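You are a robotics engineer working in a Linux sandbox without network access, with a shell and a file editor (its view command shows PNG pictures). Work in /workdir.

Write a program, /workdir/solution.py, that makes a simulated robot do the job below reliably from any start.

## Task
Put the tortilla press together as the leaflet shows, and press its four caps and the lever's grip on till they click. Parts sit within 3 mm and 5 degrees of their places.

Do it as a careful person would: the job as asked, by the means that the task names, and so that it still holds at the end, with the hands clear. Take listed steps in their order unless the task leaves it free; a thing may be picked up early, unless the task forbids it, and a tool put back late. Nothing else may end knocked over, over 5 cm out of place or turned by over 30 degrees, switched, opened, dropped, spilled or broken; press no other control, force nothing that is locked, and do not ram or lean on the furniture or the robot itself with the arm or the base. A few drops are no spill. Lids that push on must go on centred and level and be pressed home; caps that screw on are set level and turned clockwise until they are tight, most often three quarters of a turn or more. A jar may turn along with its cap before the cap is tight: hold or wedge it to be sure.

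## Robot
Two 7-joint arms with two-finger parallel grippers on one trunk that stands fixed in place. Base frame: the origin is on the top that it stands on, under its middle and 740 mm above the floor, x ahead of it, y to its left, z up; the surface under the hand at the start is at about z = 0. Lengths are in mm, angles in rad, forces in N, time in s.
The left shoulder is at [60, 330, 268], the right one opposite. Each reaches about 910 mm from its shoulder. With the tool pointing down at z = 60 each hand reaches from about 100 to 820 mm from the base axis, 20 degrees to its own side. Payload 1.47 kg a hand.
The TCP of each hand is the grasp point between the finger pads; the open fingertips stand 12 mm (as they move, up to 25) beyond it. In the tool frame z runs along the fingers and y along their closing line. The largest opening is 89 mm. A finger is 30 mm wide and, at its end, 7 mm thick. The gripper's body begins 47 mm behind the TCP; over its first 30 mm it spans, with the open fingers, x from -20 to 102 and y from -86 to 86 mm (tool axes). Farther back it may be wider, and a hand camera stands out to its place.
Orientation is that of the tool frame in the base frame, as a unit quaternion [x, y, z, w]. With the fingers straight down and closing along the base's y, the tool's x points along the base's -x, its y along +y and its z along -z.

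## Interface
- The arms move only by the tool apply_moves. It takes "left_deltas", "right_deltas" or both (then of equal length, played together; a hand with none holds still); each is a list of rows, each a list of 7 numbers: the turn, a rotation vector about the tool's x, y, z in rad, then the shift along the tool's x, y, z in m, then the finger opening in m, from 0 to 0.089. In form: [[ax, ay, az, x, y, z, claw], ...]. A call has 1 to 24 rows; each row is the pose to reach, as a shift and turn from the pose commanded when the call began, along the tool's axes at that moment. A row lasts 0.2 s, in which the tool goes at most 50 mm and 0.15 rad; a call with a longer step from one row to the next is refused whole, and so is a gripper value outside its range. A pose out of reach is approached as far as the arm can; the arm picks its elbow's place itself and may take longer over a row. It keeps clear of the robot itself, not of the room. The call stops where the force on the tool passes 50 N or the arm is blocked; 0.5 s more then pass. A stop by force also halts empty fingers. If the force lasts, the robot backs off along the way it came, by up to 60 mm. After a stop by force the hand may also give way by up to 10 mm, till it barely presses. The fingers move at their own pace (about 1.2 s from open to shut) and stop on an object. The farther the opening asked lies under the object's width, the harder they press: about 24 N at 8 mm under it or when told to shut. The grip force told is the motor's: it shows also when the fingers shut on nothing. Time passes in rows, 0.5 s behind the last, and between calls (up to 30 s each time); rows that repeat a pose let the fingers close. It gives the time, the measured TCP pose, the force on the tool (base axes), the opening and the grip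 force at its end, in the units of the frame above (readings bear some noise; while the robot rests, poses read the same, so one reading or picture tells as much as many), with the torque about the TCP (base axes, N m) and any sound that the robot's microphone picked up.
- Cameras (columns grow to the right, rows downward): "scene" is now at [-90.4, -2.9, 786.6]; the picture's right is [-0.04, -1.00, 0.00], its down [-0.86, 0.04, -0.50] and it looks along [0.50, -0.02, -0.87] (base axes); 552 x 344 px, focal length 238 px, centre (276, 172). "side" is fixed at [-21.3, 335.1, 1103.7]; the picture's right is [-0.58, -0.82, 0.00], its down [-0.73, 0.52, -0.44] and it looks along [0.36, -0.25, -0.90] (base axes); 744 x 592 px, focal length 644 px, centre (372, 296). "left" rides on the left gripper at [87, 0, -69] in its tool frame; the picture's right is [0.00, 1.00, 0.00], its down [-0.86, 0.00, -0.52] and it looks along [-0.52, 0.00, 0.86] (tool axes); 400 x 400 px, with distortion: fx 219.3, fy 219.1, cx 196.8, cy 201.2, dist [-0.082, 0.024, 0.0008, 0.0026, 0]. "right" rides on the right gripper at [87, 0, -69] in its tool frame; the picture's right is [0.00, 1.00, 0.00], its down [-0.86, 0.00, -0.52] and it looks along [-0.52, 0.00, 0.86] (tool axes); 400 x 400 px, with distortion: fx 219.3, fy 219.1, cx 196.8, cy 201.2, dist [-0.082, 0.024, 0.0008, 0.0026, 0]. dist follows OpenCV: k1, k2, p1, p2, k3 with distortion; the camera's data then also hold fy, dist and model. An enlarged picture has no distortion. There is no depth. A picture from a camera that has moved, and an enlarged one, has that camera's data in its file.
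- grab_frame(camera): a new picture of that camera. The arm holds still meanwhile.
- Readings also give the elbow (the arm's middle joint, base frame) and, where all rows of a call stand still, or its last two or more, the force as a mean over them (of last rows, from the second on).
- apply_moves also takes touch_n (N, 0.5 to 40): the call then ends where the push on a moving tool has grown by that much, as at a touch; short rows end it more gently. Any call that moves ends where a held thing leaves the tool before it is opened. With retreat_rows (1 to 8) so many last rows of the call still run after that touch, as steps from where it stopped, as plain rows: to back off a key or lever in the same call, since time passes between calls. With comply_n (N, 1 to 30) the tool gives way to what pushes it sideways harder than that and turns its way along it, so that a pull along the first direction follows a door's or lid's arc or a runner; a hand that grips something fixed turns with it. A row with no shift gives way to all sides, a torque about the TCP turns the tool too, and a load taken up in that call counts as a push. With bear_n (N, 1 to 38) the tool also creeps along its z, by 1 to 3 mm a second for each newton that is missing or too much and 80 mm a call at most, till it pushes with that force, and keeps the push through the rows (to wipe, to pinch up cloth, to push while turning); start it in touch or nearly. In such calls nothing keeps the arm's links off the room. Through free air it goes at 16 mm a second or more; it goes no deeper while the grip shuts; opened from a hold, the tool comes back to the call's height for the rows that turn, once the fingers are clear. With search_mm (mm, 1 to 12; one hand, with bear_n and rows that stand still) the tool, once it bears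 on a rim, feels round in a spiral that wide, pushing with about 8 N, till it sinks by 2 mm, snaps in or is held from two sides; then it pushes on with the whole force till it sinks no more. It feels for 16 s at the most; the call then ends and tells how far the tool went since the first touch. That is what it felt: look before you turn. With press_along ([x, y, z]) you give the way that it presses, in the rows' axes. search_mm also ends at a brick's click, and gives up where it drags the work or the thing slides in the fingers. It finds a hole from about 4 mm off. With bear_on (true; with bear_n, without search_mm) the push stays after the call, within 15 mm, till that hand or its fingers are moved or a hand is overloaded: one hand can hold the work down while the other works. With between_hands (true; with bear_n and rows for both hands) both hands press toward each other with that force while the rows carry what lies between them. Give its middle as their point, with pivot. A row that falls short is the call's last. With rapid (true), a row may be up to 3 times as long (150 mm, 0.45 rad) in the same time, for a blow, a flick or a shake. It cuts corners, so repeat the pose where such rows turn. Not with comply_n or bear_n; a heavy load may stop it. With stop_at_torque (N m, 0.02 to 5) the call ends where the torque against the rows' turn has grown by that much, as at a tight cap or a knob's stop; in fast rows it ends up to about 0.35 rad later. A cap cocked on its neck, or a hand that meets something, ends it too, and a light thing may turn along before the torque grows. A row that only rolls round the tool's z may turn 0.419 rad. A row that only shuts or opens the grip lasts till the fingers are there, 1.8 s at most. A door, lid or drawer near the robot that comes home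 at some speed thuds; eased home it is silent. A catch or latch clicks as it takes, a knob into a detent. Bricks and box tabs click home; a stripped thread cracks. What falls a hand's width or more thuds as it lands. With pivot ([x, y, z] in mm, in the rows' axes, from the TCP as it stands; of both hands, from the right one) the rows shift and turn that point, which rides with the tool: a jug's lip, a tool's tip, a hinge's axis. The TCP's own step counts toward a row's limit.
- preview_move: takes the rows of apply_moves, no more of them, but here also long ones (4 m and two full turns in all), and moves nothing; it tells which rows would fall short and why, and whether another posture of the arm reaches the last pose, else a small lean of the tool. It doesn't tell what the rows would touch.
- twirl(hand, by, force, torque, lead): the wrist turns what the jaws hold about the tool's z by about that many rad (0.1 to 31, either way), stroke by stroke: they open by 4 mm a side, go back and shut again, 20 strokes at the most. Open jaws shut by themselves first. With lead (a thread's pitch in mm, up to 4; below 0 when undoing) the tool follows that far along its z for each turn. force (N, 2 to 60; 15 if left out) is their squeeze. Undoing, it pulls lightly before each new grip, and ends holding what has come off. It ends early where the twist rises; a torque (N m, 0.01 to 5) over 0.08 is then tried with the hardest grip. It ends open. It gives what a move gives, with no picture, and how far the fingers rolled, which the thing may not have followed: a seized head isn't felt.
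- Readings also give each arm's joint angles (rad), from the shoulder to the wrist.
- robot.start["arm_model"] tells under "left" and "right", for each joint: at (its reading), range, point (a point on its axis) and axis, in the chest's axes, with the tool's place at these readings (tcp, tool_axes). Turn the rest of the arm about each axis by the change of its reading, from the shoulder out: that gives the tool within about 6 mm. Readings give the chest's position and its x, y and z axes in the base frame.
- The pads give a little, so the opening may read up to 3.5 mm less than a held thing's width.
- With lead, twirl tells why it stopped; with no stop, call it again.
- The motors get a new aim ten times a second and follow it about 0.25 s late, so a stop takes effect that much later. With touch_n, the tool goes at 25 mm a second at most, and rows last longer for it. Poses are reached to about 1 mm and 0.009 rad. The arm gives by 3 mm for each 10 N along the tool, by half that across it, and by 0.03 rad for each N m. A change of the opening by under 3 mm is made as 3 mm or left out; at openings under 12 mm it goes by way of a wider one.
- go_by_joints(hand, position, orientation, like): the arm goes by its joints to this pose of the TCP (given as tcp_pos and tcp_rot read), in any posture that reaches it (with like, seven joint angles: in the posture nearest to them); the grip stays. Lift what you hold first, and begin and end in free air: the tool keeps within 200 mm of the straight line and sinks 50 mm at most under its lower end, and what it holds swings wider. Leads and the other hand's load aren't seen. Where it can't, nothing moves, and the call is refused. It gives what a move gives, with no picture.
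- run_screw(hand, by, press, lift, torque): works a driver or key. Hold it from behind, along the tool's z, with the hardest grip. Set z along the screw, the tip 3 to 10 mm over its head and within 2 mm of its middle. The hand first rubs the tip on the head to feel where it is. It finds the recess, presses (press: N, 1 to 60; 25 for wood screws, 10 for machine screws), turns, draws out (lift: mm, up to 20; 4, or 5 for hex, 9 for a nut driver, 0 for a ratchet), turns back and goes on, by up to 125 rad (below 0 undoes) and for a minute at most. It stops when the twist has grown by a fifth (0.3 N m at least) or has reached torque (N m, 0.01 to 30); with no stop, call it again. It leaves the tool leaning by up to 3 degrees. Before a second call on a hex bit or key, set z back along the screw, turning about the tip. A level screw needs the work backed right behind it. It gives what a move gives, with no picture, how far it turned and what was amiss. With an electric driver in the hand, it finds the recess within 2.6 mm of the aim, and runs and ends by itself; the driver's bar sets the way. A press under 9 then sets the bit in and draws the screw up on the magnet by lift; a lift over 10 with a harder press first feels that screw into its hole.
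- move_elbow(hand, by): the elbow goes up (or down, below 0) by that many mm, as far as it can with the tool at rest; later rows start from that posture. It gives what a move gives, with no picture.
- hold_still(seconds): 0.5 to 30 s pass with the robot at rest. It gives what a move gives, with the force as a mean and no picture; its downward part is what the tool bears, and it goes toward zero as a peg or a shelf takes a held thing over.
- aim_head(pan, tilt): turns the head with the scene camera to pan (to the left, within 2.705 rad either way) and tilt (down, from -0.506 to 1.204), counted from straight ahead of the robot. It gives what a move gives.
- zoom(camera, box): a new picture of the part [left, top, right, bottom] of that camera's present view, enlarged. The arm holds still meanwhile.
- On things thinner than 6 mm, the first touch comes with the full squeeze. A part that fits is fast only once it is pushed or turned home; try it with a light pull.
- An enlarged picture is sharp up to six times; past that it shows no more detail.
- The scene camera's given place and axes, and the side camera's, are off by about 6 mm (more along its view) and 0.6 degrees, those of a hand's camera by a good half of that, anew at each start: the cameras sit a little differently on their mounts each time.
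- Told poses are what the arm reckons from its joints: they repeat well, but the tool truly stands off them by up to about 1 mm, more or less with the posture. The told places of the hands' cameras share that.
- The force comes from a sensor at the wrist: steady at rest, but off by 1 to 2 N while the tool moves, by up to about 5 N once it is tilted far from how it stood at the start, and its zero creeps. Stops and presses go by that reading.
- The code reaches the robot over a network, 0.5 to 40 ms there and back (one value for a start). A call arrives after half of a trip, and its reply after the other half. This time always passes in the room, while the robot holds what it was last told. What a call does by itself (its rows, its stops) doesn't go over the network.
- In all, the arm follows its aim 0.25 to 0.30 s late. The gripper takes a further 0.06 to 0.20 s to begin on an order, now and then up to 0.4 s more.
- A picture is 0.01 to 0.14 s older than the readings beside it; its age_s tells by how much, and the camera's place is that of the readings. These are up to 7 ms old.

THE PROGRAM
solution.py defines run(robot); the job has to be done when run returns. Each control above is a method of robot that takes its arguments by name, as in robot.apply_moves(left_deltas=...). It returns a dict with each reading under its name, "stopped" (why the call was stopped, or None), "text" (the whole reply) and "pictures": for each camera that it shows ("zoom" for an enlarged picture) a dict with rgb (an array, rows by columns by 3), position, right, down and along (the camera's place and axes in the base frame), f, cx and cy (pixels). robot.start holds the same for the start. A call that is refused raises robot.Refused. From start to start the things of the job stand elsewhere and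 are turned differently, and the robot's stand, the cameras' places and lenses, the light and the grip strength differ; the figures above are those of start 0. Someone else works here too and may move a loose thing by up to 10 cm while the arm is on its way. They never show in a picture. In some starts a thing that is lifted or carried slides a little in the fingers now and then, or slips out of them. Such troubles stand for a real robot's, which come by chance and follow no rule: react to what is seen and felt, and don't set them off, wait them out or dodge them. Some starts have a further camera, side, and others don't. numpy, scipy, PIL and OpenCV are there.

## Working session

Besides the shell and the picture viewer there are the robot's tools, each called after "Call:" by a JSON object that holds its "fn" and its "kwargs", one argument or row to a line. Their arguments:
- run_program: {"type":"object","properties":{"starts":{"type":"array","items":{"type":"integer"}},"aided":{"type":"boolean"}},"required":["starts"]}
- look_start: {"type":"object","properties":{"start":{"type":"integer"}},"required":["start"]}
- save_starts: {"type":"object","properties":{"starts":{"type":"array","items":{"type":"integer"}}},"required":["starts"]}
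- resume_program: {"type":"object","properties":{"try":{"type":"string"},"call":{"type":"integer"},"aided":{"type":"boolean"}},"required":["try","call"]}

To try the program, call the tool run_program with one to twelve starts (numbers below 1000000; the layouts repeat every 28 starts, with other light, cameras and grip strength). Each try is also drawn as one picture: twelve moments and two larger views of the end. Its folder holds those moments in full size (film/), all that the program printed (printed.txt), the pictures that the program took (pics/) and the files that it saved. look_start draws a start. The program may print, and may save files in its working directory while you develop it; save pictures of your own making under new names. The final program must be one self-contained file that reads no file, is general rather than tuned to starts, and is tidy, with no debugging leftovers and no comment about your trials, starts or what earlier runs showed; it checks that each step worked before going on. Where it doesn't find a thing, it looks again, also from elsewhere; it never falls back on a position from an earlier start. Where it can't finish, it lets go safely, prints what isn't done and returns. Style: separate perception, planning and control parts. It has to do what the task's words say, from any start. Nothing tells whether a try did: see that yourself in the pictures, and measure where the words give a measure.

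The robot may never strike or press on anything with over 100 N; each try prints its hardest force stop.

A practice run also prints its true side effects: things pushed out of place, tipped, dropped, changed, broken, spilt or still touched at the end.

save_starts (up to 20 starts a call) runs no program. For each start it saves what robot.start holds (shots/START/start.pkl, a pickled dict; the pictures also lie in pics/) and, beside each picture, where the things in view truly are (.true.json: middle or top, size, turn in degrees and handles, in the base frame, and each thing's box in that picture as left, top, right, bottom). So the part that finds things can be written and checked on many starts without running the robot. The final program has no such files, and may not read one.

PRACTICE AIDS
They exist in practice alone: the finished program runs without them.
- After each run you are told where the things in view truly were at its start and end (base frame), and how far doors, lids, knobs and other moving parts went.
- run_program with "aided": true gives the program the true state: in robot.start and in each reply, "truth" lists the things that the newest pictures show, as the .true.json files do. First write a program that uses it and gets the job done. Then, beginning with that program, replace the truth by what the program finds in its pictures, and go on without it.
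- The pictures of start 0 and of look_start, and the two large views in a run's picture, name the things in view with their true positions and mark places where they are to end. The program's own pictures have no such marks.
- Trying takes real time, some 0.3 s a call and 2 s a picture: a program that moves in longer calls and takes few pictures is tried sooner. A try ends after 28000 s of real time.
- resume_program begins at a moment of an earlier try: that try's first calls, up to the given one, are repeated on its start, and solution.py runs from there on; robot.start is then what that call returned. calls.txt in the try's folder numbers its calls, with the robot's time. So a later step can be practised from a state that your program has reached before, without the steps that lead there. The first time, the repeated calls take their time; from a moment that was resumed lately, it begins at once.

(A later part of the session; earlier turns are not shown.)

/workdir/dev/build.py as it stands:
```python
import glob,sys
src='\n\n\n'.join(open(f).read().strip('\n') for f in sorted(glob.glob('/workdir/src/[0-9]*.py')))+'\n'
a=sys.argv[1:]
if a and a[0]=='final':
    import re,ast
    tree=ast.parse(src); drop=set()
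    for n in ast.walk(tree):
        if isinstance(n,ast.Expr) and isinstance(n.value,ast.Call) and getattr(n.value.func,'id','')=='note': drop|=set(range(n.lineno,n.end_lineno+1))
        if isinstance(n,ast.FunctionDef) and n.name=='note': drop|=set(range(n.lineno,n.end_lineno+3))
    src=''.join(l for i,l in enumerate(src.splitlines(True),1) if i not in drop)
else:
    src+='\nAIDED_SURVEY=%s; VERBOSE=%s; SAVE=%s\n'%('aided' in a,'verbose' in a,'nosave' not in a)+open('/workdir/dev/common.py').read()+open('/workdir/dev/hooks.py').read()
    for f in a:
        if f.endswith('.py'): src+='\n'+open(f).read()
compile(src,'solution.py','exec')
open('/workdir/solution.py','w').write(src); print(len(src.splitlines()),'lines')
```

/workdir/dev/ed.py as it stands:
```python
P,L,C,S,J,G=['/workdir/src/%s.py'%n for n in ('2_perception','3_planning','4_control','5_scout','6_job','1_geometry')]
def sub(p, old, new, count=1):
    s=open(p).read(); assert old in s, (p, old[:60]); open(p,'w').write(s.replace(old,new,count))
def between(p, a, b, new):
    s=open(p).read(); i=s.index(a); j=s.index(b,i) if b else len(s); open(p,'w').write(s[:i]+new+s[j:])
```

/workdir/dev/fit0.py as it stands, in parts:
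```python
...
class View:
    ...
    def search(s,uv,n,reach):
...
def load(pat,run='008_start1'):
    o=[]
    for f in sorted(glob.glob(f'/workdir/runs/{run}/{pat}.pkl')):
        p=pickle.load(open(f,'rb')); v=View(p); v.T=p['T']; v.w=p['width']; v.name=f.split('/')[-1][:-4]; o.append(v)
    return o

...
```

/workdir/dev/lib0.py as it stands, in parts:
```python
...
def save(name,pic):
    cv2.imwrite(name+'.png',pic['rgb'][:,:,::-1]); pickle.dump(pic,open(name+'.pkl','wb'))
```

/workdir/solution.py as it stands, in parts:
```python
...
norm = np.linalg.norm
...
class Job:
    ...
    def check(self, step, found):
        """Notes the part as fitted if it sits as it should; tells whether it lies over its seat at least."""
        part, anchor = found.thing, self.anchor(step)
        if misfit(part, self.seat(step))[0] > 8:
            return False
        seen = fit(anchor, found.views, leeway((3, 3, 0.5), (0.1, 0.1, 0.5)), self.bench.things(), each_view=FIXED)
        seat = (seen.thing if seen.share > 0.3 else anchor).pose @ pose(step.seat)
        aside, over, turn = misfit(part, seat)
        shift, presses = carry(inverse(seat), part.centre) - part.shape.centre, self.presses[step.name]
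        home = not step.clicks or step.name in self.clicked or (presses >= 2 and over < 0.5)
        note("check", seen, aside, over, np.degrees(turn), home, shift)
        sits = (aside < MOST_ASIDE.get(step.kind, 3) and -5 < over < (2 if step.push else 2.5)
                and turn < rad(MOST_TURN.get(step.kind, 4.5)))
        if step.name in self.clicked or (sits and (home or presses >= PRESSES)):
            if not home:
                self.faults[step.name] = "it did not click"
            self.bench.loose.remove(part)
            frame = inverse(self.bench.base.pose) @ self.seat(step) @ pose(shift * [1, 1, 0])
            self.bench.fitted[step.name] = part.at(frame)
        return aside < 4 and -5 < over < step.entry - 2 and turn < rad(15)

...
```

Call:
{"fn": "run_program", "kwargs": {
  "starts": [213,215,217,221,212,216,218,214],
  "aided": true
}}

```text
start 213: the program ran to its end; ended at 891 s after 607 calls; force stops 0; side effects: none; picture: runs/046_start213/film.png
truly, at the start (base frame, mm): press base middle [321.0, 89.0, 61.0], turned -90.0 degrees; thickness pin middle [96.0, -39.0, 14.0], turned -129.0 degrees; press leaf middle [332.0, 327.0, 31.0], turned 0.0 degrees; wear block middle [451.0, 70.0, 23.0], turned -82.0 degrees; press lever middle [318.0, -111.0, 36.0], turned 0.0 degrees; post cap middle [97.0, 55.0, 7.0], turned -37.0 degrees; post cap middle [178.0, 327.0, 19.0], turned 137.0 degrees; post cap middle [128.0, -180.0, 13.0], turned 52.0 degrees; post cap middle [166.0, 51.0, 19.0], turned -32.0 degrees; lever grip middle [293.0, -250.0, 18.0], turned 27.0 degrees; leaflet middle [572.0, 382.0, 133.0], turned -90.0 degrees; press board middle [301.0, 101.0, 14.0], turned -90.0 degrees
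truly, at the end (base frame, mm): press base middle [321.0, 89.0, 61.0], turned -90.0 degrees; thickness pin middle [322.0, 6.0, 43.0], turned 0.0 degrees; press leaf middle [322.0, 101.0, 65.0], turned -90.0 degrees; wear block middle [323.0, 92.0, 74.0], turned 90.0 degrees; press lever middle [323.0, 100.0, 101.0], turned -90.0 degrees; post cap middle [351.0, -18.0, 108.0], turned 143.0 degrees; post cap middle [361.0, 195.0, 76.0], turned -73.0 degrees; post cap middle [291.0, -18.0, 108.0], turned 93.0 degrees; post cap middle [281.0, 195.0, 76.0], turned -122.0 degrees; lever grip middle [323.0, 212.0, 117.0], turned -131.0 degrees
The press is put together.

start 215: the program ran to its end; ended at 1056 s after 713 calls; force stops 0; side effects: none; picture: runs/046_start215/film.png
truly, at the start (base frame, mm): press base middle [372.0, -20.0, 61.0], turned -90.0 degrees; thickness pin middle [214.0, -352.0, 14.0], turned 25.0 degrees; press leaf middle [383.0, 218.0, 31.0], turned 0.0 degrees; wear block middle [410.0, -372.0, 11.0], turned 62.0 degrees; press lever middle [369.0, -220.0, 36.0], turned 0.0 degrees; post cap middle [157.0, -35.0, 7.0], turned 100.0 degrees; post cap middle [174.0, -100.0, 7.0], turned 156.0 degrees; post cap middle [150.0, 155.0, 7.0], turned 167.0 degrees; post cap middle [141.0, 102.0, 7.0], turned -162.0 degrees; lever grip middle [490.0, -341.0, 16.0], turned -176.0 degrees; leaflet middle [622.0, 282.0, 133.0], turned -90.0 degrees; press board middle [352.0, -8.0, 14.0], turned -90.0 degrees
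truly, at the end (base frame, mm): press base middle [373.0, -20.0, 61.0], turned -90.0 degrees; thickness pin middle [372.0, -103.0, 43.0], turned 140.0 degrees; press leaf middle [373.0, -8.0, 65.0], turned -90.0 degrees; wear block middle [373.0, -17.0, 74.0], turned -90.0 degrees; press lever middle [374.0, -9.0, 101.0], turned -90.0 degrees; post cap middle [343.0, -128.0, 108.0], turned -12.0 degrees; post cap middle [403.0, -127.0, 108.0], turned 66.0 degrees; post cap middle [413.0, 86.0, 76.0], turned 36.0 degrees; post cap middle [333.0, 85.0, 76.0], turned -132.0 degrees; lever grip middle [374.0, 103.0, 117.0], turned 137.0 degrees
t850 c582 v93 grip has moved
The press is put together.

start 217: the program ran to its end; ended at 780 s after 519 calls; force stops 0; side effects: none; picture: runs/046_start217/film.png
truly, at the start (base frame, mm): press base middle [368.0, 1.0, 61.0], turned -90.0 degrees; thickness pin middle [144.0, -253.0, 14.0], turned 70.0 degrees; press leaf middle [380.0, 239.0, 31.0], turned 0.0 degrees; wear block middle [337.0, -305.0, 19.0], turned 104.0 degrees; press lever middle [365.0, -199.0, 36.0], turned 0.0 degrees; post cap middle [143.0, 81.0, 7.0], turned 27.0 degrees; post cap middle [224.0, -90.0, 19.0], turned -89.0 degrees; post cap middle [212.0, 182.0, 19.0], turned -8.0 degrees; post cap middle [177.0, -139.0, 14.0], turned 101.0 degrees; lever grip middle [396.0, -372.0, 18.0], turned -54.0 degrees; press board middle [348.0, 13.0, 14.0], turned -90.0 degrees; leaflet middle [633.0, 302.0, 133.0], turned -90.0 degrees
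truly, at the end (base frame, mm): press base middle [369.0, 1.0, 61.0], turned -90.0 degrees; thickness pin middle [370.0, -82.0, 43.0], turned 161.0 degrees; press leaf middle [370.0, 12.0, 65.0], turned -90.0 degrees; wear block middle [371.0, 4.0, 74.0], turned -90.0 degrees; press lever middle [370.0, 11.0, 101.0], turned -90.0 degrees; post cap middle [329.0, 106.0, 76.0], turned 56.0 degrees; post cap middle [399.0, -107.0, 108.0], turned -179.0 degrees; post cap middle [409.0, 106.0, 76.0], turned -113.0 degrees; post cap middle [339.0, -107.0, 108.0], turned 163.0 degrees; lever grip middle [370.0, 123.0, 117.0], turned 170.0 degrees
The press is put together.

start 221: the program ran to its end; ended at 860 s after 597 calls; force stops 0; side effects: none; picture: runs/046_start221/film.png
truly, at the start (base frame, mm): press base middle [372.0, -20.0, 61.0], turned -90.0 degrees; thickness pin middle [283.0, -366.0, 14.0], turned 45.0 degrees; press leaf middle [383.0, 218.0, 31.0], turned 0.0 degrees; wear block middle [486.0, -371.0, 11.0], turned 37.0 degrees; press lever middle [369.0, -220.0, 36.0], turned 0.0 degrees; post cap middle [153.0, 101.0, 7.0], turned 164.0 degrees; post cap middle [157.0, -242.0, 7.0], turned -88.0 degrees; post cap middle [132.0, 7.0, 7.0], turned -141.0 degrees; post cap middle [227.0, -375.0, 7.0], turned -78.0 degrees; lever grip middle [399.0, -368.0, 18.0], turned -20.0 degrees; press board middle [352.0, -8.0, 14.0], turned -90.0 degrees; leaflet middle [632.0, 276.0, 133.0], turned -90.0 degrees
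truly, at the end (base frame, mm): press base middle [373.0, -21.0, 61.0], turned -90.0 degrees; thickness pin middle [372.0, -103.0, 43.0], turned 22.0 degrees; press leaf middle [373.0, -8.0, 65.0], turned -90.0 degrees; wear block middle [374.0, -17.0, 74.0], turned -90.0 degrees; press lever middle [374.0, -10.0, 101.0], turned -90.0 degrees; post cap middle [412.0, 85.0, 76.0], turned -166.0 degrees; post cap middle [403.0, -128.0, 108.0], turned 24.0 degrees; post cap middle [332.0, 85.0, 76.0], turned -106.0 degrees; post cap middle [343.0, -128.0, 108.0], turned 57.0 degrees; lever grip middle [374.0, 102.0, 117.0], turned -156.0 degrees
t336 c236 v41 fingers did not get hold of cap
t504 c354 v56 right arm did not get through ( in row 4 (right hand): held thing left tool; commanded
The press is put together.

start 212: the program ran to its end; ended at 771 s after 520 calls; force stops 0; side effects: none; picture: runs/046_start212/film.png
truly, at the start (base frame, mm): press base middle [369.0, -17.0, 61.0], turned -89.0 degrees; thickness pin middle [145.0, -226.0, 14.0], turned 135.0 degrees; press leaf middle [377.0, 222.0, 31.0], turned 1.0 degrees; wear block middle [540.0, -108.0, 11.0], turned -81.0 degrees; press lever middle [368.0, -217.0, 36.0], turned 1.0 degrees; post cap middle [211.0, 29.0, 19.0], turned -69.0 degrees; post cap middle [179.0, -61.0, 14.0], turned 85.0 degrees; post cap middle [251.0, -123.0, 19.0], turned -169.0 degrees; post cap middle [236.0, 209.0, 19.0], turned 179.0 degrees; lever grip middle [316.0, -387.0, 18.0], turned -105.0 degrees; leaflet middle [622.0, 282.0, 133.0], turned -90.0 degrees; press board middle [349.0, -5.0, 14.0], turned -89.0 degrees
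truly, at the end (base frame, mm): press base middle [369.0, -17.0, 61.0], turned -89.0 degrees; thickness pin middle [370.0, -100.0, 43.0], turned -109.0 degrees; press leaf middle [370.0, -5.0, 65.0], turned -89.0 degrees; wear block middle [370.0, -13.0, 74.0], turned 91.0 degrees; press lever middle [370.0, -7.0, 101.0], turned -90.0 degrees; post cap middle [408.0, 89.0, 76.0], turned -38.0 degrees; post cap middle [340.0, -125.0, 108.0], turned -8.0 degrees; post cap middle [400.0, -124.0, 108.0], turned 102.0 degrees; post cap middle [328.0, 88.0, 76.0], turned 89.0 degrees; lever grip middle [369.0, 105.0, 117.0], turned 143.0 degrees
The press is put together.

start 216: the program ran to its end; ended at 1061 s after 716 calls; force stops 0; side effects: none; picture: runs/046_start216/film.png
truly, at the start (base frame, mm): press base middle [372.0, 80.0, 61.0], turned -90.0 degrees; thickness pin middle [215.0, 50.0, 26.0], turned 75.0 degrees; press leaf middle [383.0, 318.0, 31.0], turned 0.0 degrees; wear block middle [356.0, -248.0, 11.0], turned -36.0 degrees; press lever middle [369.0, -120.0, 36.0], turned 0.0 degrees; post cap middle [245.0, 284.0, 19.0], turned -93.0 degrees; post cap middle [133.0, -102.0, 7.0], turned 166.0 degrees; post cap middle [257.0, 15.0, 19.0], turned 94.0 degrees; post cap middle [184.0, -241.0, 7.0], turned -24.0 degrees; lever grip middle [427.0, -258.0, 15.0], turned 14.0 degrees; press board middle [352.0, 92.0, 14.0], turned -90.0 degrees
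truly, at the end (base frame, mm): press base middle [373.0, 80.0, 61.0], turned -90.0 degrees; thickness pin middle [373.0, -3.0, 43.0], turned -101.0 degrees; press leaf middle [373.0, 91.0, 65.0], turned -90.0 degrees; wear block middle [373.0, 82.0, 74.0], turned -90.0 degrees; press lever middle [373.0, 90.0, 101.0], turned -90.0 degrees; post cap middle [412.0, 185.0, 76.0], turned -4.0 degrees; post cap middle [343.0, -28.0, 108.0], turned -80.0 degrees; post cap middle [332.0, 185.0, 76.0], turned 7.0 degrees; post cap middle [403.0, -28.0, 108.0], turned 179.0 degrees; lever grip middle [374.0, 202.0, 117.0], turned 53.0 degrees
t451 c306 v55 left arm did not get through ( in row 4 (left hand): held thing left tool; commanded p
t630 c424 v74 cap has moved
The press is put together.

start 218: the program ran to its end; ended at 802 s after 558 calls; force stops 0; side effects: none; picture: runs/046_start218/film.png
truly, at the start (base frame, mm): press base middle [382.0, 26.0, 59.0], turned -2.0 degrees; thickness pin middle [113.0, -140.0, 14.0], turned -89.0 degrees; press leaf middle [333.0, 318.0, 31.0], turned 0.0 degrees; wear block middle [287.0, -243.0, 11.0], turned 175.0 degrees; press lever middle [319.0, -120.0, 36.0], turned 0.0 degrees; post cap middle [123.0, -31.0, 7.0], turned -140.0 degrees; post cap middle [198.0, 289.0, 19.0], turned -66.0 degrees; post cap middle [112.0, -94.0, 7.0], turned 170.0 degrees; post cap middle [111.0, 108.0, 7.0], turned -64.0 degrees; lever grip middle [375.0, -229.0, 18.0], turned 2.0 degrees; leaflet middle [572.0, 382.0, 133.0], turned -90.0 degrees; press board middle [302.0, 92.0, 14.0], turned -90.0 degrees
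truly, at the end (base frame, mm): press base middle [383.0, 26.0, 59.0], turned -2.0 degrees; thickness pin middle [466.0, 22.0, 39.0], turned -69.0 degrees; press leaf middle [372.0, 26.0, 64.0], turned -2.0 degrees; wear block middle [381.0, 26.0, 72.0], turned -3.0 degrees; press lever middle [374.0, 26.0, 99.0], turned -3.0 degrees; post cap middle [277.0, -10.0, 76.0], turned 38.0 degrees; post cap middle [493.0, 51.0, 105.0], turned -106.0 degrees; post cap middle [490.0, -9.0, 105.0], turned 78.0 degrees; post cap middle [280.0, 70.0, 76.0], turned 166.0 degrees; lever grip middle [262.0, 31.0, 117.0], turned -89.0 degrees
The press is put together.

start 214: the program ran to its end; ended at 896 s after 607 calls; force stops 0; side effects: none; picture: runs/046_start214/film.png
truly, at the start (base frame, mm): press base middle [372.0, -70.0, 61.0], turned -90.0 degrees; thickness pin middle [175.0, -302.0, 14.0], turned 105.0 degrees; press leaf middle [383.0, 168.0, 31.0], turned 0.0 degrees; wear block middle [431.0, -417.0, 11.0], turned 72.0 degrees; press lever middle [369.0, -270.0, 36.0], turned 0.0 degrees; post cap middle [242.0, 119.0, 19.0], turned 118.0 degrees; post cap middle [207.0, 12.0, 19.0], turned -46.0 degrees; post cap middle [172.0, -157.0, 7.0], turned 82.0 degrees; post cap middle [163.0, -246.0, 7.0], turned -178.0 degrees; lever grip middle [541.0, -173.0, 16.0], turned 89.0 degrees; press board middle [352.0, -58.0, 14.0], turned -90.0 degrees; leaflet middle [622.0, 232.0, 133.0], turned -90.0 degrees
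truly, at the end (base frame, mm): press base middle [373.0, -71.0, 61.0], turned -90.0 degrees; thickness pin middle [373.0, -152.0, 43.0], turned -168.0 degrees; press leaf middle [372.0, -59.0, 65.0], turned -90.0 degrees; wear block middle [373.0, -68.0, 74.0], turned -90.0 degrees; press lever middle [373.0, -61.0, 101.0], turned -90.0 degrees; post cap middle [412.0, 35.0, 76.0], turned 149.0 degrees; post cap middle [332.0, 35.0, 76.0], turned -16.0 degrees; post cap middle [403.0, -178.0, 108.0], turned 112.0 degrees; post cap middle [343.0, -178.0, 108.0], turned -148.0 degrees; lever grip middle [373.0, 51.0, 117.0], turned 179.0 degrees
The press is put together.
```

```bash
cd /workdir; for d in runs/046_*; do echo -n "${d: -3}: "; awk '/STEP/{s=$NF} (s=="leaf"||s=="block"||s=="lever") && /strayed/{printf "%s ", $NF} (s=="leaf"||s=="block"||s=="lever") && / check /{i=match($0,/\[[^\[]*\]$/); printf "=> %s %s | ", s, substr($0,i)}' $d/log.txt; echo; done; grep -n "hold \[block\|anchor \[leaf\|check \[leaf\|examine \[block" runs/046_start213/log.txt runs/046_start217/log.txt | cut -c1-200
```

```text
212: 0.55 -0.55 => leaf [-0.3  0.1  0.2] | 0.35 => block [-0.4  0.3  0.6] | -0.03 => lever [0.6 0.2 0.3] | 
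213: 0.38 => leaf [0.3 1.2 0.2] | 0.56 -0.44 => block [-0.5 -0.1  1. ] | 0.63 0.13 => lever [-0.3 -0.1  0.3] | 
214: -0.30 => leaf [-0.1 -0.3  0.2] | 0.08 => block [ 0.1 -0.   0.4] | 0.24 => lever [0.6 0.1 0.3] | 
215: -0.08 => leaf [-0.4  0.1  0.1] | -0.26 => block [ 0.5 -0.   2.4] | 0.09 => lever [-0.1 -0.2  0.6] | 
216: 0.03 => leaf [-0.2 -0.  -0.5] | 0.00 => block [0.4 0.1 0.9] | -0.08 => lever [-0.1  0.1  0.1] | 
217: -0.10 => leaf [-0.2  0.8  0.5] | 0.40 => block [-1.   0.3  0.6] | 0.07 => lever [0.5 0.2 0.3] | 
218: -0.36 => leaf [-0.5 -0.1  0.4] | -0.53 0.36 => block [0.3 0.6 0.4] | -0.52 0.57 => lever [ 0.9 -0.6  0.4] | 
221: 0.22 => leaf [-0.5  0.2 -0.3] | 0.21 => block [-0.7  0.1  1.2] | 0.41 => lever [0.1 0.3 0.3] | 
runs/046_start213/log.txt:114:t540 c367 v60 examine [block c[450.6  70.4  23. ] yaw 98.5 tilt 0.4@-162 sh 0.83 sc 292]
runs/046_start213/log.txt:118:t564 c385 v62 hold [block c[321.9  90.9 100.5] yaw -90.0 tilt 0.3@-5 sh 0.89 sc 85] [-0.1  0.1 -0.6][ 0.3  0.1 -0.1]
runs/046_start213/log.txt:119:t564 c385 v62 anchor [leaf c[321.7 100.4  65.5] yaw -90.0 tilt 0.1@-21 sh 0.76 sc 248] [-0.2  0.5  0. ]
runs/046_start213/log.txt:124:t581 c397 v64 examine [block c[321.4  92.3  74.6] yaw 89.9 tilt 2.6@-170 sh 0.83 sc 302]
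runs/046_start213/log.txt:125:t581 c397 v64 check [leaf c[321.5 100.6  65.5] yaw -90.1 tilt 0.1@-32 sh 0.77 sc 724] 0.52 0.96 2.66 True [-0.5 -0.1  1. ]
runs/046_start217/log.txt:99:t438 c291 v48 examine [block c[ 336.4 -304.4   19. ] yaw 103.6 tilt 12.2@-86 sh 0.90 sc 364]
runs/046_start217/log.txt:103:t461 c309 v50 hold [block c[369.2   2.7  98.8] yaw -90.3 tilt 0.3@58 sh 0.85 sc 78] [-0.5  0.  -0.1][-0.  -0.4 -0.2]
runs/046_start217/log.txt:104:t461 c309 v50 anchor [leaf c[369.   12.3  64.7] yaw -90.3 tilt 0.1@14 sh 0.75 sc 246] [-0.2  0.1  0. ]
runs/046_start217/log.txt:108:t476 c320 v52 examine [block c[369.2   4.2  73.8] yaw 89.9 tilt 2.1@85 sh 0.85 sc 319]
runs/046_start217/log.txt:109:t476 c320 v52 check [leaf c[369.   12.   64.9] yaw -90.6 tilt 0.1@-13 sh 0.82 sc 826] 1.07 0.65 2.15 True [-1.   0.3  0.6]
```

```bash
cd /workdir; export OMP_NUM_THREADS=1; grep -n "block\|lowered" runs/046_start215/log.txt | sed -n '/STEP wear/,/STEP lever/p' | cut -c1-170 | head -12; cat > /tmp/f.py <<'EOF'
import pickle,glob,re
for d in sorted(glob.glob('/workdir/runs/046_*')):
    L=open(d+'/log.txt').read().split('\n')
    ex=[l for l,n in zip(L,L[1:]) if 'examine [block' in l and ' check ' in n][-1]
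    v=int(re.search(r' v(\d+)',ex).group(1))
    t=pickle.load(open(d+'/v%03d.pkl'%v,'rb'))['truth']
    b=[x for x in t if 'block' in x.get('name','')]
    print(d[-3:],ex[ex.find('['):], {k:b[0][k] for k in b[0] if k not in('name','box','boxes')} if b else t[:1])
EOF
python /tmp/f.py | cut -c1-260
```

```text
113:t576 c391 v64 STEP wear block
114:t590 c398 v66 examine [block c[ 410.  -371.7   10.9] yaw 61.6 tilt 0.2@-9 sh 0.84 sc 299]
115:t590 c398 v66 plan block c[ 410.  -371.7   10.9] yaw 61.6 tilt 0.2@-9 cost 1.3 right pick [ 410.1 -371.7   38.7] lean 0 place [372.1 -17.3 100.9] lean 0 open 38 True
116:t600 c405 v67 before pick [block c[ 410.  -371.6   10.9] yaw 61.6 tilt 0.2@-10 sh 0.90 sc 131] [0.  0.1 0. ]
118:t615 c416 v68 hold [block c[371.6 -17.5  99.3] yaw -90.0 tilt 0.6@-83 sh 0.87 sc 82] [-0.3  0.  -0.7][-0.   0.6 -0.2]
120:t619 c418 v68 lowered True 1.59 [0.4 0.  1. ]
122:t622 c420 v68 STEP wear block
123:t631 c427 v70 examine [block c[372.  -17.6  75.6] yaw -89.8 tilt 3.0@145 sh 0.82 sc 262]
132:t671 c453 v74 lowered True 1.52 [ 0.6  0.2 -1.5]
144:t726 c490 v80 lowered True 0.85 [0.7 0.  1.2]
167:t793 c540 v86 lowered True 0.99 [1.  0.  1.2]
200:t940 c639 v103 lowered False 1.42 [ 0.2  0.8 -0.8]
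212 [block c[369.6 -14.1  74.2] yaw -89.4 tilt 0.8@-49 sh 0.80 sc 268] {'centre': [369.0, -13.0, 74.0], 'size': [80.0, 22.0, 22.0], 'yaw': 91.0, 'tilt': 90, 'foot_top_z': [63.0, 85.0]}
213 [block c[321.4  92.3  74.6] yaw 89.9 tilt 2.6@-170 sh 0.83 sc 302] {'centre': [321.0, 92.0, 74.0], 'size': [80.0, 22.0, 22.0], 'yaw': 90.0, 'tilt': 0, 'foot_top_z': [63.0, 85.0]}
214 [block c[371.7 -67.3  74.3] yaw -89.4 tilt 1.8@-161 sh 0.78 sc 247] {'centre': [371.0, -68.0, 74.0], 'size': [80.0, 22.0, 22.0], 'yaw': -90.0, 'tilt': 0, 'foot_top_z': [63.0, 85.0]}
215 [block c[372.  -17.6  75.6] yaw -89.8 tilt 3.0@145 sh 0.82 sc 262] {'centre': [371.0, -17.0, 74.0], 'size': [80.0, 22.0, 22.0], 'yaw': -90.0, 'tilt': 0, 'foot_top_z': [63.0, 85.0]}
216 [block c[372.2  82.   73.8] yaw 90.2 tilt 1.3@179 sh 0.84 sc 240] {'centre': [372.0, 82.0, 74.0], 'size': [80.0, 22.0, 22.0], 'yaw': -90.0, 'tilt': 0, 'foot_top_z': [63.0, 85.0]}
217 [block c[369.2   4.2  73.8] yaw 89.9 tilt 2.1@85 sh 0.85 sc 319] {'centre': [369.0, 4.0, 74.0], 'size': [80.0, 22.0, 22.0], 'yaw': -90.0, 'tilt': 0, 'foot_top_z': [63.0, 85.0]}
218 [block c[380.6  26.4  72.8] yaw -2.0 tilt 2.2@52 sh 0.75 sc 208] {'centre': [380.0, 26.0, 72.0], 'size': [80.0, 22.0, 22.0], 'yaw': -3.0, 'tilt': 90, 'foot_top_z': [61.0, 84.0]}
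221 [block c[372.3 -16.3  74.5] yaw 89.7 tilt 0.5@-132 sh 0.82 sc 296] {'centre': [372.0, -17.0, 74.0], 'size': [80.0, 22.0, 22.0], 'yaw': -90.0, 'tilt': 0, 'foot_top_z': [63.0, 85.0]}
```

```bash
cd /workdir; cat > /tmp/e.py <<'EOF'
exec(open('/workdir/dev/ed.py').read())
sub(J,'''-5 < over < (2 if step.push else 2.5)''','''-5 < over < (2 if step.push else 3)''')
EOF
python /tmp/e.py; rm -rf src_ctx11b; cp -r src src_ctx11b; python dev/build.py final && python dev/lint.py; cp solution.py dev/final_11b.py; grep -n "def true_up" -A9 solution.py
```

```text
2354 lines
unused def run
2313     def reopen(self, step):
2342                     self.reopen(loosened)
2350         print("\n".join(faults) or "The press is put together.")
1572:    def true_up(self, target, way):
1573-        """Takes up what the tool has strayed from the target along this way, as far as the arm's steps allow."""
1574-        for _ in range(2):
1575-            strayed = (self.tool[:3, 3] - target[:3, 3]) @ way
1576-            if not 0.5 < abs(strayed) < 2.5:
1577-                break
1578-            self.move(shifted(self.aim, -strayed * way), rests=2)
1579-
1580-    def feel_along(self, shift, step=2, force=5):
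1581-        """Goes on by the shift till it touches something; tells whether it did."""
```

Call:
{"fn": "run_program", "kwargs": {
  "starts": [222,223,224,225,226,227,228,229,230,231]
}}

```text
start 222: the program ran to its end; ended at 788 s after 530 calls; force stops 0; side effects: none; picture: runs/047_start222/film.png
truly, at the start (base frame, mm): press base middle [400.0, -53.0, 61.0], turned 3.0 degrees; thickness pin middle [178.0, -173.0, 14.0], turned 75.0 degrees; press leaf middle [383.0, 218.0, 31.0], turned 0.0 degrees; wear block middle [480.0, -355.0, 11.0], turned -169.0 degrees; press lever middle [369.0, -220.0, 36.0], turned 0.0 degrees; post cap middle [139.0, 110.0, 7.0], turned 57.0 degrees; post cap middle [142.0, -217.0, 7.0], turned -75.0 degrees; post cap middle [294.0, 116.0, 19.0], turned 172.0 degrees; post cap middle [207.0, -214.0, 19.0], turned 99.0 degrees; lever grip middle [366.0, -347.0, 18.0], turned -76.0 degrees; press board middle [352.0, -8.0, 14.0], turned -90.0 degrees
truly, at the end (base frame, mm): press base middle [400.0, -53.0, 61.0], turned 3.0 degrees; thickness pin middle [483.0, -49.0, 43.0], turned 172.0 degrees; press leaf middle [389.0, -53.0, 65.0], turned 3.0 degrees; wear block middle [399.0, -52.0, 74.0], turned -177.0 degrees; press lever middle [390.0, -53.0, 101.0], turned 3.0 degrees; post cap middle [506.0, -17.0, 108.0], turned 90.0 degrees; post cap middle [509.0, -77.0, 108.0], turned 71.0 degrees; post cap middle [292.0, -19.0, 76.0], turned -8.0 degrees; post cap middle [297.0, -99.0, 76.0], turned -32.0 degrees; lever grip middle [278.0, -60.0, 117.0], turned 3.0 degrees
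The press is put together.

start 223: the program ran to its end; ended at 787 s after 554 calls; force stops 0; side effects: none; picture: runs/047_start223/film.png
truly, at the start (base frame, mm): press base middle [372.0, -20.0, 61.0], turned -90.0 degrees; thickness pin middle [159.0, -74.0, 14.0], turned -80.0 degrees; press leaf middle [383.0, 218.0, 31.0], turned 0.0 degrees; wear block middle [346.0, -378.0, 11.0], turned 75.0 degrees; press lever middle [369.0, -220.0, 36.0], turned 0.0 degrees; post cap middle [150.0, -123.0, 7.0], turned -74.0 degrees; post cap middle [229.0, -97.0, 19.0], turned 111.0 degrees; post cap middle [159.0, 125.0, 7.0], turned -116.0 degrees; post cap middle [183.0, -266.0, 14.0], turned 125.0 degrees; lever grip middle [458.0, -307.0, 30.0], turned -73.0 degrees; press board middle [352.0, -8.0, 14.0], turned -90.0 degrees
truly, at the end (base frame, mm): press base middle [373.0, -20.0, 61.0], turned -90.0 degrees; thickness pin middle [373.0, -103.0, 43.0], turned 103.0 degrees; press leaf middle [373.0, -8.0, 65.0], turned -90.0 degrees; wear block middle [373.0, -17.0, 74.0], turned -90.0 degrees; press lever middle [374.0, -10.0, 101.0], turned -90.0 degrees; post cap middle [403.0, -128.0, 108.0], turned 38.0 degrees; post cap middle [413.0, 85.0, 76.0], turned 21.0 degrees; post cap middle [333.0, 85.0, 76.0], turned 154.0 degrees; post cap middle [343.0, -128.0, 108.0], turned 161.0 degrees; lever grip middle [375.0, 102.0, 117.0], turned 153.0 degrees
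The press is put together.

start 224: the program ran to its end; ended at 846 s after 574 calls; force stops 0; side effects: none; picture: runs/047_start224/film.png
truly, at the start (base frame, mm): press base middle [411.0, -41.0, 61.0], turned 5.0 degrees; thickness pin middle [188.0, -326.0, 14.0], turned -86.0 degrees; press leaf middle [383.0, 218.0, 31.0], turned 0.0 degrees; wear block middle [311.0, -346.0, 11.0], turned -164.0 degrees; press lever middle [369.0, -220.0, 36.0], turned 0.0 degrees; post cap middle [171.0, -214.0, 7.0], turned -81.0 degrees; post cap middle [202.0, -149.0, 19.0], turned -109.0 degrees; post cap middle [173.0, -62.0, 7.0], turned 99.0 degrees; post cap middle [169.0, 59.0, 7.0], turned 119.0 degrees; lever grip middle [385.0, -386.0, 18.0], turned -17.0 degrees; press board middle [352.0, -8.0, 14.0], turned -90.0 degrees; leaflet middle [631.0, 336.0, 133.0], turned -90.0 degrees
truly, at the end (base frame, mm): press base middle [411.0, -41.0, 61.0], turned 5.0 degrees; thickness pin middle [494.0, -34.0, 42.0], turned -165.0 degrees; press leaf middle [400.0, -42.0, 65.0], turned 5.0 degrees; wear block middle [410.0, -42.0, 74.0], turned -176.0 degrees; press lever middle [401.0, -41.0, 101.0], turned 4.0 degrees; post cap middle [310.0, -89.0, 76.0], turned 105.0 degrees; post cap middle [516.0, -2.0, 108.0], turned 62.0 degrees; post cap middle [303.0, -10.0, 76.0], turned 135.0 degrees; post cap middle [521.0, -62.0, 108.0], turned 154.0 degrees; lever grip middle [290.0, -50.0, 117.0], turned 62.0 degrees
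The press is put together.

start 225: the program ran to its end; ended at 772 s after 540 calls; force stops 0; side effects: none; picture: runs/047_start225/film.png
truly, at the start (base frame, mm): press base middle [372.0, 79.0, 61.0], turned -90.0 degrees; thickness pin middle [161.0, 25.0, 14.0], turned 64.0 degrees; press leaf middle [383.0, 318.0, 31.0], turned 0.0 degrees; wear block middle [333.0, -257.0, 11.0], turned -24.0 degrees; press lever middle [369.0, -120.0, 36.0], turned 0.0 degrees; post cap middle [226.0, -42.0, 19.0], turned 65.0 degrees; post cap middle [175.0, 75.0, 7.0], turned 120.0 degrees; post cap middle [237.0, 284.0, 19.0], turned -142.0 degrees; post cap middle [145.0, 181.0, 7.0], turned -169.0 degrees; lever grip middle [499.0, 116.0, 30.0], turned -179.0 degrees; press board middle [352.0, 92.0, 14.0], turned -90.0 degrees; leaflet middle [622.0, 382.0, 133.0], turned -90.0 degrees
truly, at the end (base frame, mm): press base middle [373.0, 80.0, 61.0], turned -90.0 degrees; thickness pin middle [373.0, -3.0, 43.0], turned 106.0 degrees; press leaf middle [374.0, 91.0, 65.0], turned -90.0 degrees; wear block middle [374.0, 81.0, 74.0], turned -90.0 degrees; press lever middle [373.0, 90.0, 101.0], turned -90.0 degrees; post cap middle [403.0, -28.0, 108.0], turned 95.0 degrees; post cap middle [343.0, -28.0, 108.0], turned 154.0 degrees; post cap middle [413.0, 185.0, 76.0], turned -119.0 degrees; post cap middle [333.0, 185.0, 76.0], turned 163.0 degrees; lever grip middle [374.0, 202.0, 117.0], turned 69.0 degrees
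The press is put together.

start 226: the program ran to its end; ended at 850 s after 580 calls; force stops 0; side effects: none; picture: runs/047_start226/film.png
truly, at the start (base frame, mm): press base middle [322.0, 30.0, 61.0], turned -90.0 degrees; thickness pin middle [82.0, -83.0, 8.0], turned -70.0 degrees; press leaf middle [333.0, 268.0, 31.0], turned 0.0 degrees; wear block middle [349.0, -310.0, 11.0], turned 177.0 degrees; press lever middle [319.0, -170.0, 36.0], turned 0.0 degrees; post cap middle [90.0, -105.0, 7.0], turned 174.0 degrees; post cap middle [98.0, 38.0, 7.0], turned -39.0 degrees; post cap middle [195.0, 40.0, 19.0], turned -26.0 degrees; post cap middle [254.0, -269.0, 14.0], turned -21.0 degrees; lever grip middle [405.0, -248.0, 30.0], turned -5.0 degrees; press board middle [302.0, 42.0, 14.0], turned -90.0 degrees; leaflet middle [572.0, 332.0, 133.0], turned -90.0 degrees
truly, at the end (base frame, mm): press base middle [322.0, 30.0, 61.0], turned -90.0 degrees; thickness pin middle [323.0, -52.0, 43.0], turned 91.0 degrees; press leaf middle [323.0, 41.0, 65.0], turned -89.0 degrees; wear block middle [324.0, 32.0, 74.0], turned -90.0 degrees; press lever middle [323.0, 40.0, 101.0], turned -90.0 degrees; post cap middle [293.0, -78.0, 108.0], turned -88.0 degrees; post cap middle [282.0, 135.0, 76.0], turned 156.0 degrees; post cap middle [362.0, 135.0, 76.0], turned -138.0 degrees; post cap middle [353.0, -78.0, 108.0], turned -83.0 degrees; lever grip middle [323.0, 152.0, 117.0], turned -164.0 degrees
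The press is put together.

start 227: the program ran to its end; ended at 820 s after 572 calls; force stops 0; side effects: none; picture: runs/047_start227/film.png
truly, at the start (base frame, mm): press base middle [356.0, 93.0, 61.0], turned -90.0 degrees; thickness pin middle [156.0, -212.0, 14.0], turned -73.0 degrees; press leaf middle [380.0, 326.0, 31.0], turned 0.0 degrees; wear block middle [342.0, -283.0, 11.0], turned -81.0 degrees; press lever middle [365.0, -112.0, 36.0], turned 0.0 degrees; post cap middle [144.0, 82.0, 7.0], turned 54.0 degrees; post cap middle [231.0, 214.0, 19.0], turned -151.0 degrees; post cap middle [248.0, 275.0, 19.0], turned -176.0 degrees; post cap middle [204.0, -267.0, 7.0], turned -73.0 degrees; lever grip middle [361.0, -195.0, 30.0], turned 87.0 degrees; press board middle [349.0, 100.0, 14.0], turned -90.0 degrees; leaflet middle [629.0, 386.0, 133.0], turned -91.0 degrees
truly, at the end (base frame, mm): press base middle [356.0, 93.0, 61.0], turned -90.0 degrees; thickness pin middle [356.0, 11.0, 43.0], turned 58.0 degrees; press leaf middle [357.0, 106.0, 65.0], turned -90.0 degrees; wear block middle [358.0, 97.0, 74.0], turned 90.0 degrees; press lever middle [358.0, 104.0, 101.0], turned -90.0 degrees; post cap middle [387.0, -14.0, 108.0], turned 84.0 degrees; post cap middle [395.0, 199.0, 76.0], turned 119.0 degrees; post cap middle [315.0, 199.0, 76.0], turned 94.0 degrees; post cap middle [327.0, -14.0, 108.0], turned 85.0 degrees; lever grip middle [357.0, 216.0, 117.0], turned -3.0 degrees
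The press is put together.

start 228: the program ran to its end; ended at 799 s after 561 calls; force stops 0; side effects: none; picture: runs/047_start228/film.png
truly, at the start (base frame, mm): press base middle [372.0, -120.0, 61.0], turned -90.0 degrees; thickness pin middle [157.0, -296.0, 14.0], turned -161.0 degrees; press leaf middle [383.0, 118.0, 31.0], turned 0.0 degrees; wear block middle [337.0, -427.0, 19.0], turned -95.0 degrees; press lever middle [369.0, -320.0, 36.0], turned 0.0 degrees; post cap middle [168.0, -345.0, 7.0], turned 30.0 degrees; post cap middle [158.0, -258.0, 7.0], turned 91.0 degrees; post cap middle [152.0, -99.0, 7.0], turned -95.0 degrees; post cap middle [213.0, 47.0, 19.0], turned 109.0 degrees; lever grip middle [511.0, -95.0, 30.0], turned 130.0 degrees; leaflet middle [627.0, 186.0, 133.0], turned -89.0 degrees; press board middle [352.0, -108.0, 14.0], turned -90.0 degrees
truly, at the end (base frame, mm): press base middle [373.0, -120.0, 61.0], turned -90.0 degrees; thickness pin middle [372.0, -203.0, 43.0], turned -119.0 degrees; press leaf middle [373.0, -109.0, 65.0], turned -90.0 degrees; wear block middle [374.0, -117.0, 74.0], turned 89.0 degrees; press lever middle [374.0, -110.0, 101.0], turned -90.0 degrees; post cap middle [343.0, -228.0, 108.0], turned 120.0 degrees; post cap middle [403.0, -228.0, 108.0], turned 113.0 degrees; post cap middle [333.0, -15.0, 76.0], turned 175.0 degrees; post cap middle [413.0, -15.0, 76.0], turned 139.0 degrees; lever grip middle [375.0, 2.0, 117.0], turned -25.0 degrees
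The press is put together.

start 229: the program ran to its end; ended at 984 s after 649 calls; force stops 0; side effects: none; picture: runs/047_start229/film.png
truly, at the start (base frame, mm): press base middle [372.0, -120.0, 61.0], turned -90.0 degrees; thickness pin middle [157.0, -212.0, 14.0], turned -71.0 degrees; press leaf middle [383.0, 118.0, 31.0], turned 0.0 degrees; wear block middle [364.0, -465.0, 11.0], turned 14.0 degrees; press lever middle [369.0, -320.0, 36.0], turned 0.0 degrees; post cap middle [148.0, -116.0, 7.0], turned -70.0 degrees; post cap middle [239.0, 123.0, 19.0], turned -149.0 degrees; post cap middle [206.0, -195.0, 19.0], turned 90.0 degrees; post cap middle [166.0, -15.0, 7.0], turned 88.0 degrees; lever grip middle [315.0, -399.0, 30.0], turned 131.0 degrees; leaflet middle [622.0, 182.0, 133.0], turned -90.0 degrees; press board middle [352.0, -108.0, 14.0], turned -90.0 degrees
truly, at the end (base frame, mm): press base middle [373.0, -120.0, 61.0], turned -90.0 degrees; thickness pin middle [373.0, -202.0, 43.0], turned 170.0 degrees; press leaf middle [373.0, -109.0, 65.0], turned -90.0 degrees; wear block middle [374.0, -117.0, 74.0], turned -90.0 degrees; press lever middle [374.0, -110.0, 101.0], turned -90.0 degrees; post cap middle [333.0, -15.0, 76.0], turned 96.0 degrees; post cap middle [343.0, -228.0, 108.0], turned 166.0 degrees; post cap middle [403.0, -228.0, 108.0], turned -74.0 degrees; post cap middle [413.0, -15.0, 76.0], turned -61.0 degrees; lever grip middle [375.0, 2.0, 117.0], turned 16.0 degrees
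The press is put together.

start 230: the program ran to its end; ended at 914 s after 614 calls; force stops 0; side effects: none; picture: runs/047_start230/film.png
truly, at the start (base frame, mm): press base middle [372.0, -71.0, 61.0], turned -90.0 degrees; thickness pin middle [180.0, -314.0, 15.0], turned 168.0 degrees; press leaf middle [383.0, 168.0, 31.0], turned 0.0 degrees; wear block middle [332.0, -338.0, 23.0], turned 0.0 degrees; press lever middle [369.0, -270.0, 36.0], turned 0.0 degrees; post cap middle [155.0, -135.0, 7.0], turned 22.0 degrees; post cap middle [162.0, -30.0, 7.0], turned 162.0 degrees; post cap middle [132.0, -235.0, 7.0], turned 8.0 degrees; post cap middle [157.0, 98.0, 7.0], turned 131.0 degrees; lever grip middle [536.0, -1.0, 16.0], turned 99.0 degrees; leaflet middle [630.0, 285.0, 133.0], turned -88.0 degrees; press board middle [352.0, -58.0, 14.0], turned -90.0 degrees
truly, at the end (base frame, mm): press base middle [373.0, -71.0, 61.0], turned -90.0 degrees; thickness pin middle [373.0, -153.0, 43.0], turned 57.0 degrees; press leaf middle [373.0, -59.0, 65.0], turned -90.0 degrees; wear block middle [374.0, -68.0, 74.0], turned 90.0 degrees; press lever middle [374.0, -61.0, 101.0], turned -90.0 degrees; post cap middle [403.0, -178.0, 108.0], turned 52.0 degrees; post cap middle [413.0, 35.0, 76.0], turned 169.0 degrees; post cap middle [343.0, -178.0, 108.0], turned 8.0 degrees; post cap middle [333.0, 35.0, 76.0], turned 161.0 degrees; lever grip middle [374.0, 51.0, 117.0], turned 162.0 degrees
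The press is put together.

start 231: the program ran to its end; ended at 1178 s after 775 calls; force stops 0; side effects: none; picture: runs/047_start231/film.png
truly, at the start (base frame, mm): press base middle [372.0, -20.0, 61.0], turned -90.0 degrees; thickness pin middle [147.0, -57.0, 14.0], turned 123.0 degrees; press leaf middle [383.0, 218.0, 31.0], turned 0.0 degrees; wear block middle [466.0, -362.0, 11.0], turned 58.0 degrees; press lever middle [369.0, -220.0, 36.0], turned 0.0 degrees; post cap middle [184.0, 55.0, 15.0], turned 171.0 degrees; post cap middle [194.0, 148.0, 19.0], turned 87.0 degrees; post cap middle [195.0, -90.0, 19.0], turned 171.0 degrees; post cap middle [130.0, 16.0, 7.0], turned 35.0 degrees; lever grip middle [324.0, -325.0, 18.0], turned -110.0 degrees; leaflet middle [622.0, 282.0, 133.0], turned -90.0 degrees; press board middle [352.0, -8.0, 14.0], turned -90.0 degrees
truly, at the end (base frame, mm): press base middle [372.0, -20.0, 61.0], turned -90.0 degrees; thickness pin middle [373.0, -103.0, 43.0], turned 19.0 degrees; press leaf middle [373.0, -8.0, 65.0], turned -89.0 degrees; wear block middle [373.0, -17.0, 74.0], turned -90.0 degrees; press lever middle [373.0, -10.0, 101.0], turned -90.0 degrees; post cap middle [332.0, 85.0, 76.0], turned 18.0 degrees; post cap middle [412.0, 85.0, 76.0], turned -6.0 degrees; post cap middle [403.0, -128.0, 108.0], turned 78.0 degrees; post cap middle [343.0, -128.0, 108.0], turned -112.0 degrees; lever grip middle [373.0, 102.0, 117.0], turned -76.0 degrees
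The press is put together.
```

```bash
cd /workdir; cmp solution.py runs/047_start222/solution.py && cmp solution.py dev/final_11b.py && echo "same file"; python dev/lint.py; grep -n -i "truth\|pickle\|start [0-9]\|run [0-9]\|debug\|trial\|TODO" solution.py; ls runs/047_start231; head -12 runs/047_start231/calls.txt | cut -c1-220; cat runs/047_start231/printed.txt | cut -c1-200; cat > /tmp/m.py <<'EOF'
import numpy as np
# pin, leaf, block, lever, grip, two tall caps, two short caps: true end positions (x, y), from run 047
E={222:[(483,-49),(389,-53),(399,-52),(390,-53),(278,-60),(506,-17),(509,-77),(292,-19),(297,-99)],
223:[(373,-103),(373,-8),(373,-17),(374,-10),(375,102),(403,-128),(343,-128),(413,85),(333,85)],
224:[(494,-34),(400,-42),(410,-42),(401,-41),(290,-50),(516,-2),(521,-62),(310,-89),(303,-10)],
225:[(373,-3),(374,91),(374,81),(373,90),(374,202),(403,-28),(343,-28),(413,185),(333,185)],
226:[(323,-52),(323,41),(324,32),(323,40),(323,152),(293,-78),(353,-78),(282,135),(362,135)],
227:[(356,11),(357,106),(358,97),(358,104),(357,216),(387,-14),(327,-14),(395,199),(315,199)],
228:[(372,-203),(373,-109),(374,-117),(374,-110),(375,2),(343,-228),(403,-228),(333,-15),(413,-15)],
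229:[(373,-202),(373,-109),(374,-117),(374,-110),(375,2),(343,-228),(403,-228),(333,-15),(413,-15)],
230:[(373,-153),(373,-59),(374,-68),(374,-61),(374,51),(403,-178),(343,-178),(413,35),(333,35)],
231:[(373,-103),(373,-8),(373,-17),(373,-10),(373,102),(403,-128),(343,-128),(332,85),(412,85)]}
nominal=np.array([85,-8.85,0,-8,-120.])
for s,p in E.items():
    p=np.array(p,float); t,h=p[5:7].mean(0),p[7:].mean(0); x=(t-h)/np.linalg.norm(t-h); o=(t-110*x+h+103*x)/2
    print(s,'pin leaf block lever grip:',np.linalg.norm(p[:5]-o-nominal[:,None]*x,axis=1).round(1))
EOF
python /tmp/m.py
```

```text
same file
unused def run
2313     def reopen(self, step):
2342                     self.reopen(loosened)
2350         print("\n".join(faults) or "The press is put together.")
calls.txt
film
film.png
pics
printed.txt
solution.py
1 5.8 s go_by_joints
2 11.1 s go_by_joints
3 12.2 s aim_head
4 12.2 s grab_frame
5 12.3 s zoom
6 12.4 s zoom
7 12.5 s zoom
8 12.5 s zoom
9 12.6 s zoom
10 12.7 s zoom
11 20.3 s go_by_joints
12 21.3 s hold_still
The press is put together.
222 pin leaf block lever grip: [0.9 0.8 1.9 0.8 0.3]
223 pin leaf block lever grip: [0.  1.2 1.  1.  2. ]
224 pin leaf block lever grip: [0.3 0.3 1.4 0.7 1.1]
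225 pin leaf block lever grip: [0.  1.  1.4 0.  1. ]
226 pin leaf block lever grip: [1.  0.6 1.5 0.6 1.1]
227 pin leaf block lever grip: [0.8 1.6 2.3 2.1 2.2]
228 pin leaf block lever grip: [1.  0.2 1.4 1.  2. ]
229 pin leaf block lever grip: [1.  0.2 1.4 1.  2. ]
230 pin leaf block lever grip: [0.  0.2 1.  1.4 1.4]
231 pin leaf block lever grip: [0.1 1.3 1.1 0.6 1.1]
```

```bash
cd /workdir; python - <<'EOF'
from PIL import Image, ImageDraw
import glob
ims=[]
for s in range(222,232):
    f=sorted(glob.glob(f'runs/047_start{s}/film/11_*.png'))[0]; im=Image.open(f).convert('RGB'); w,h=im.size
    im=im.crop((int(w*.25),int(h*.15),int(w*.78),int(h*.75))).resize((380,268),Image.LANCZOS); ImageDraw.Draw(im).text((4,4),str(s),fill='yellow'); ims.append(im)
m=Image.new('RGB',(380*4,268*3))
for i,im in enumerate(ims): m.paste(im,(380*(i%4),268*(i//4)))
m.save('dev/ends047.png')
EOF
```

```text
(no output)
```

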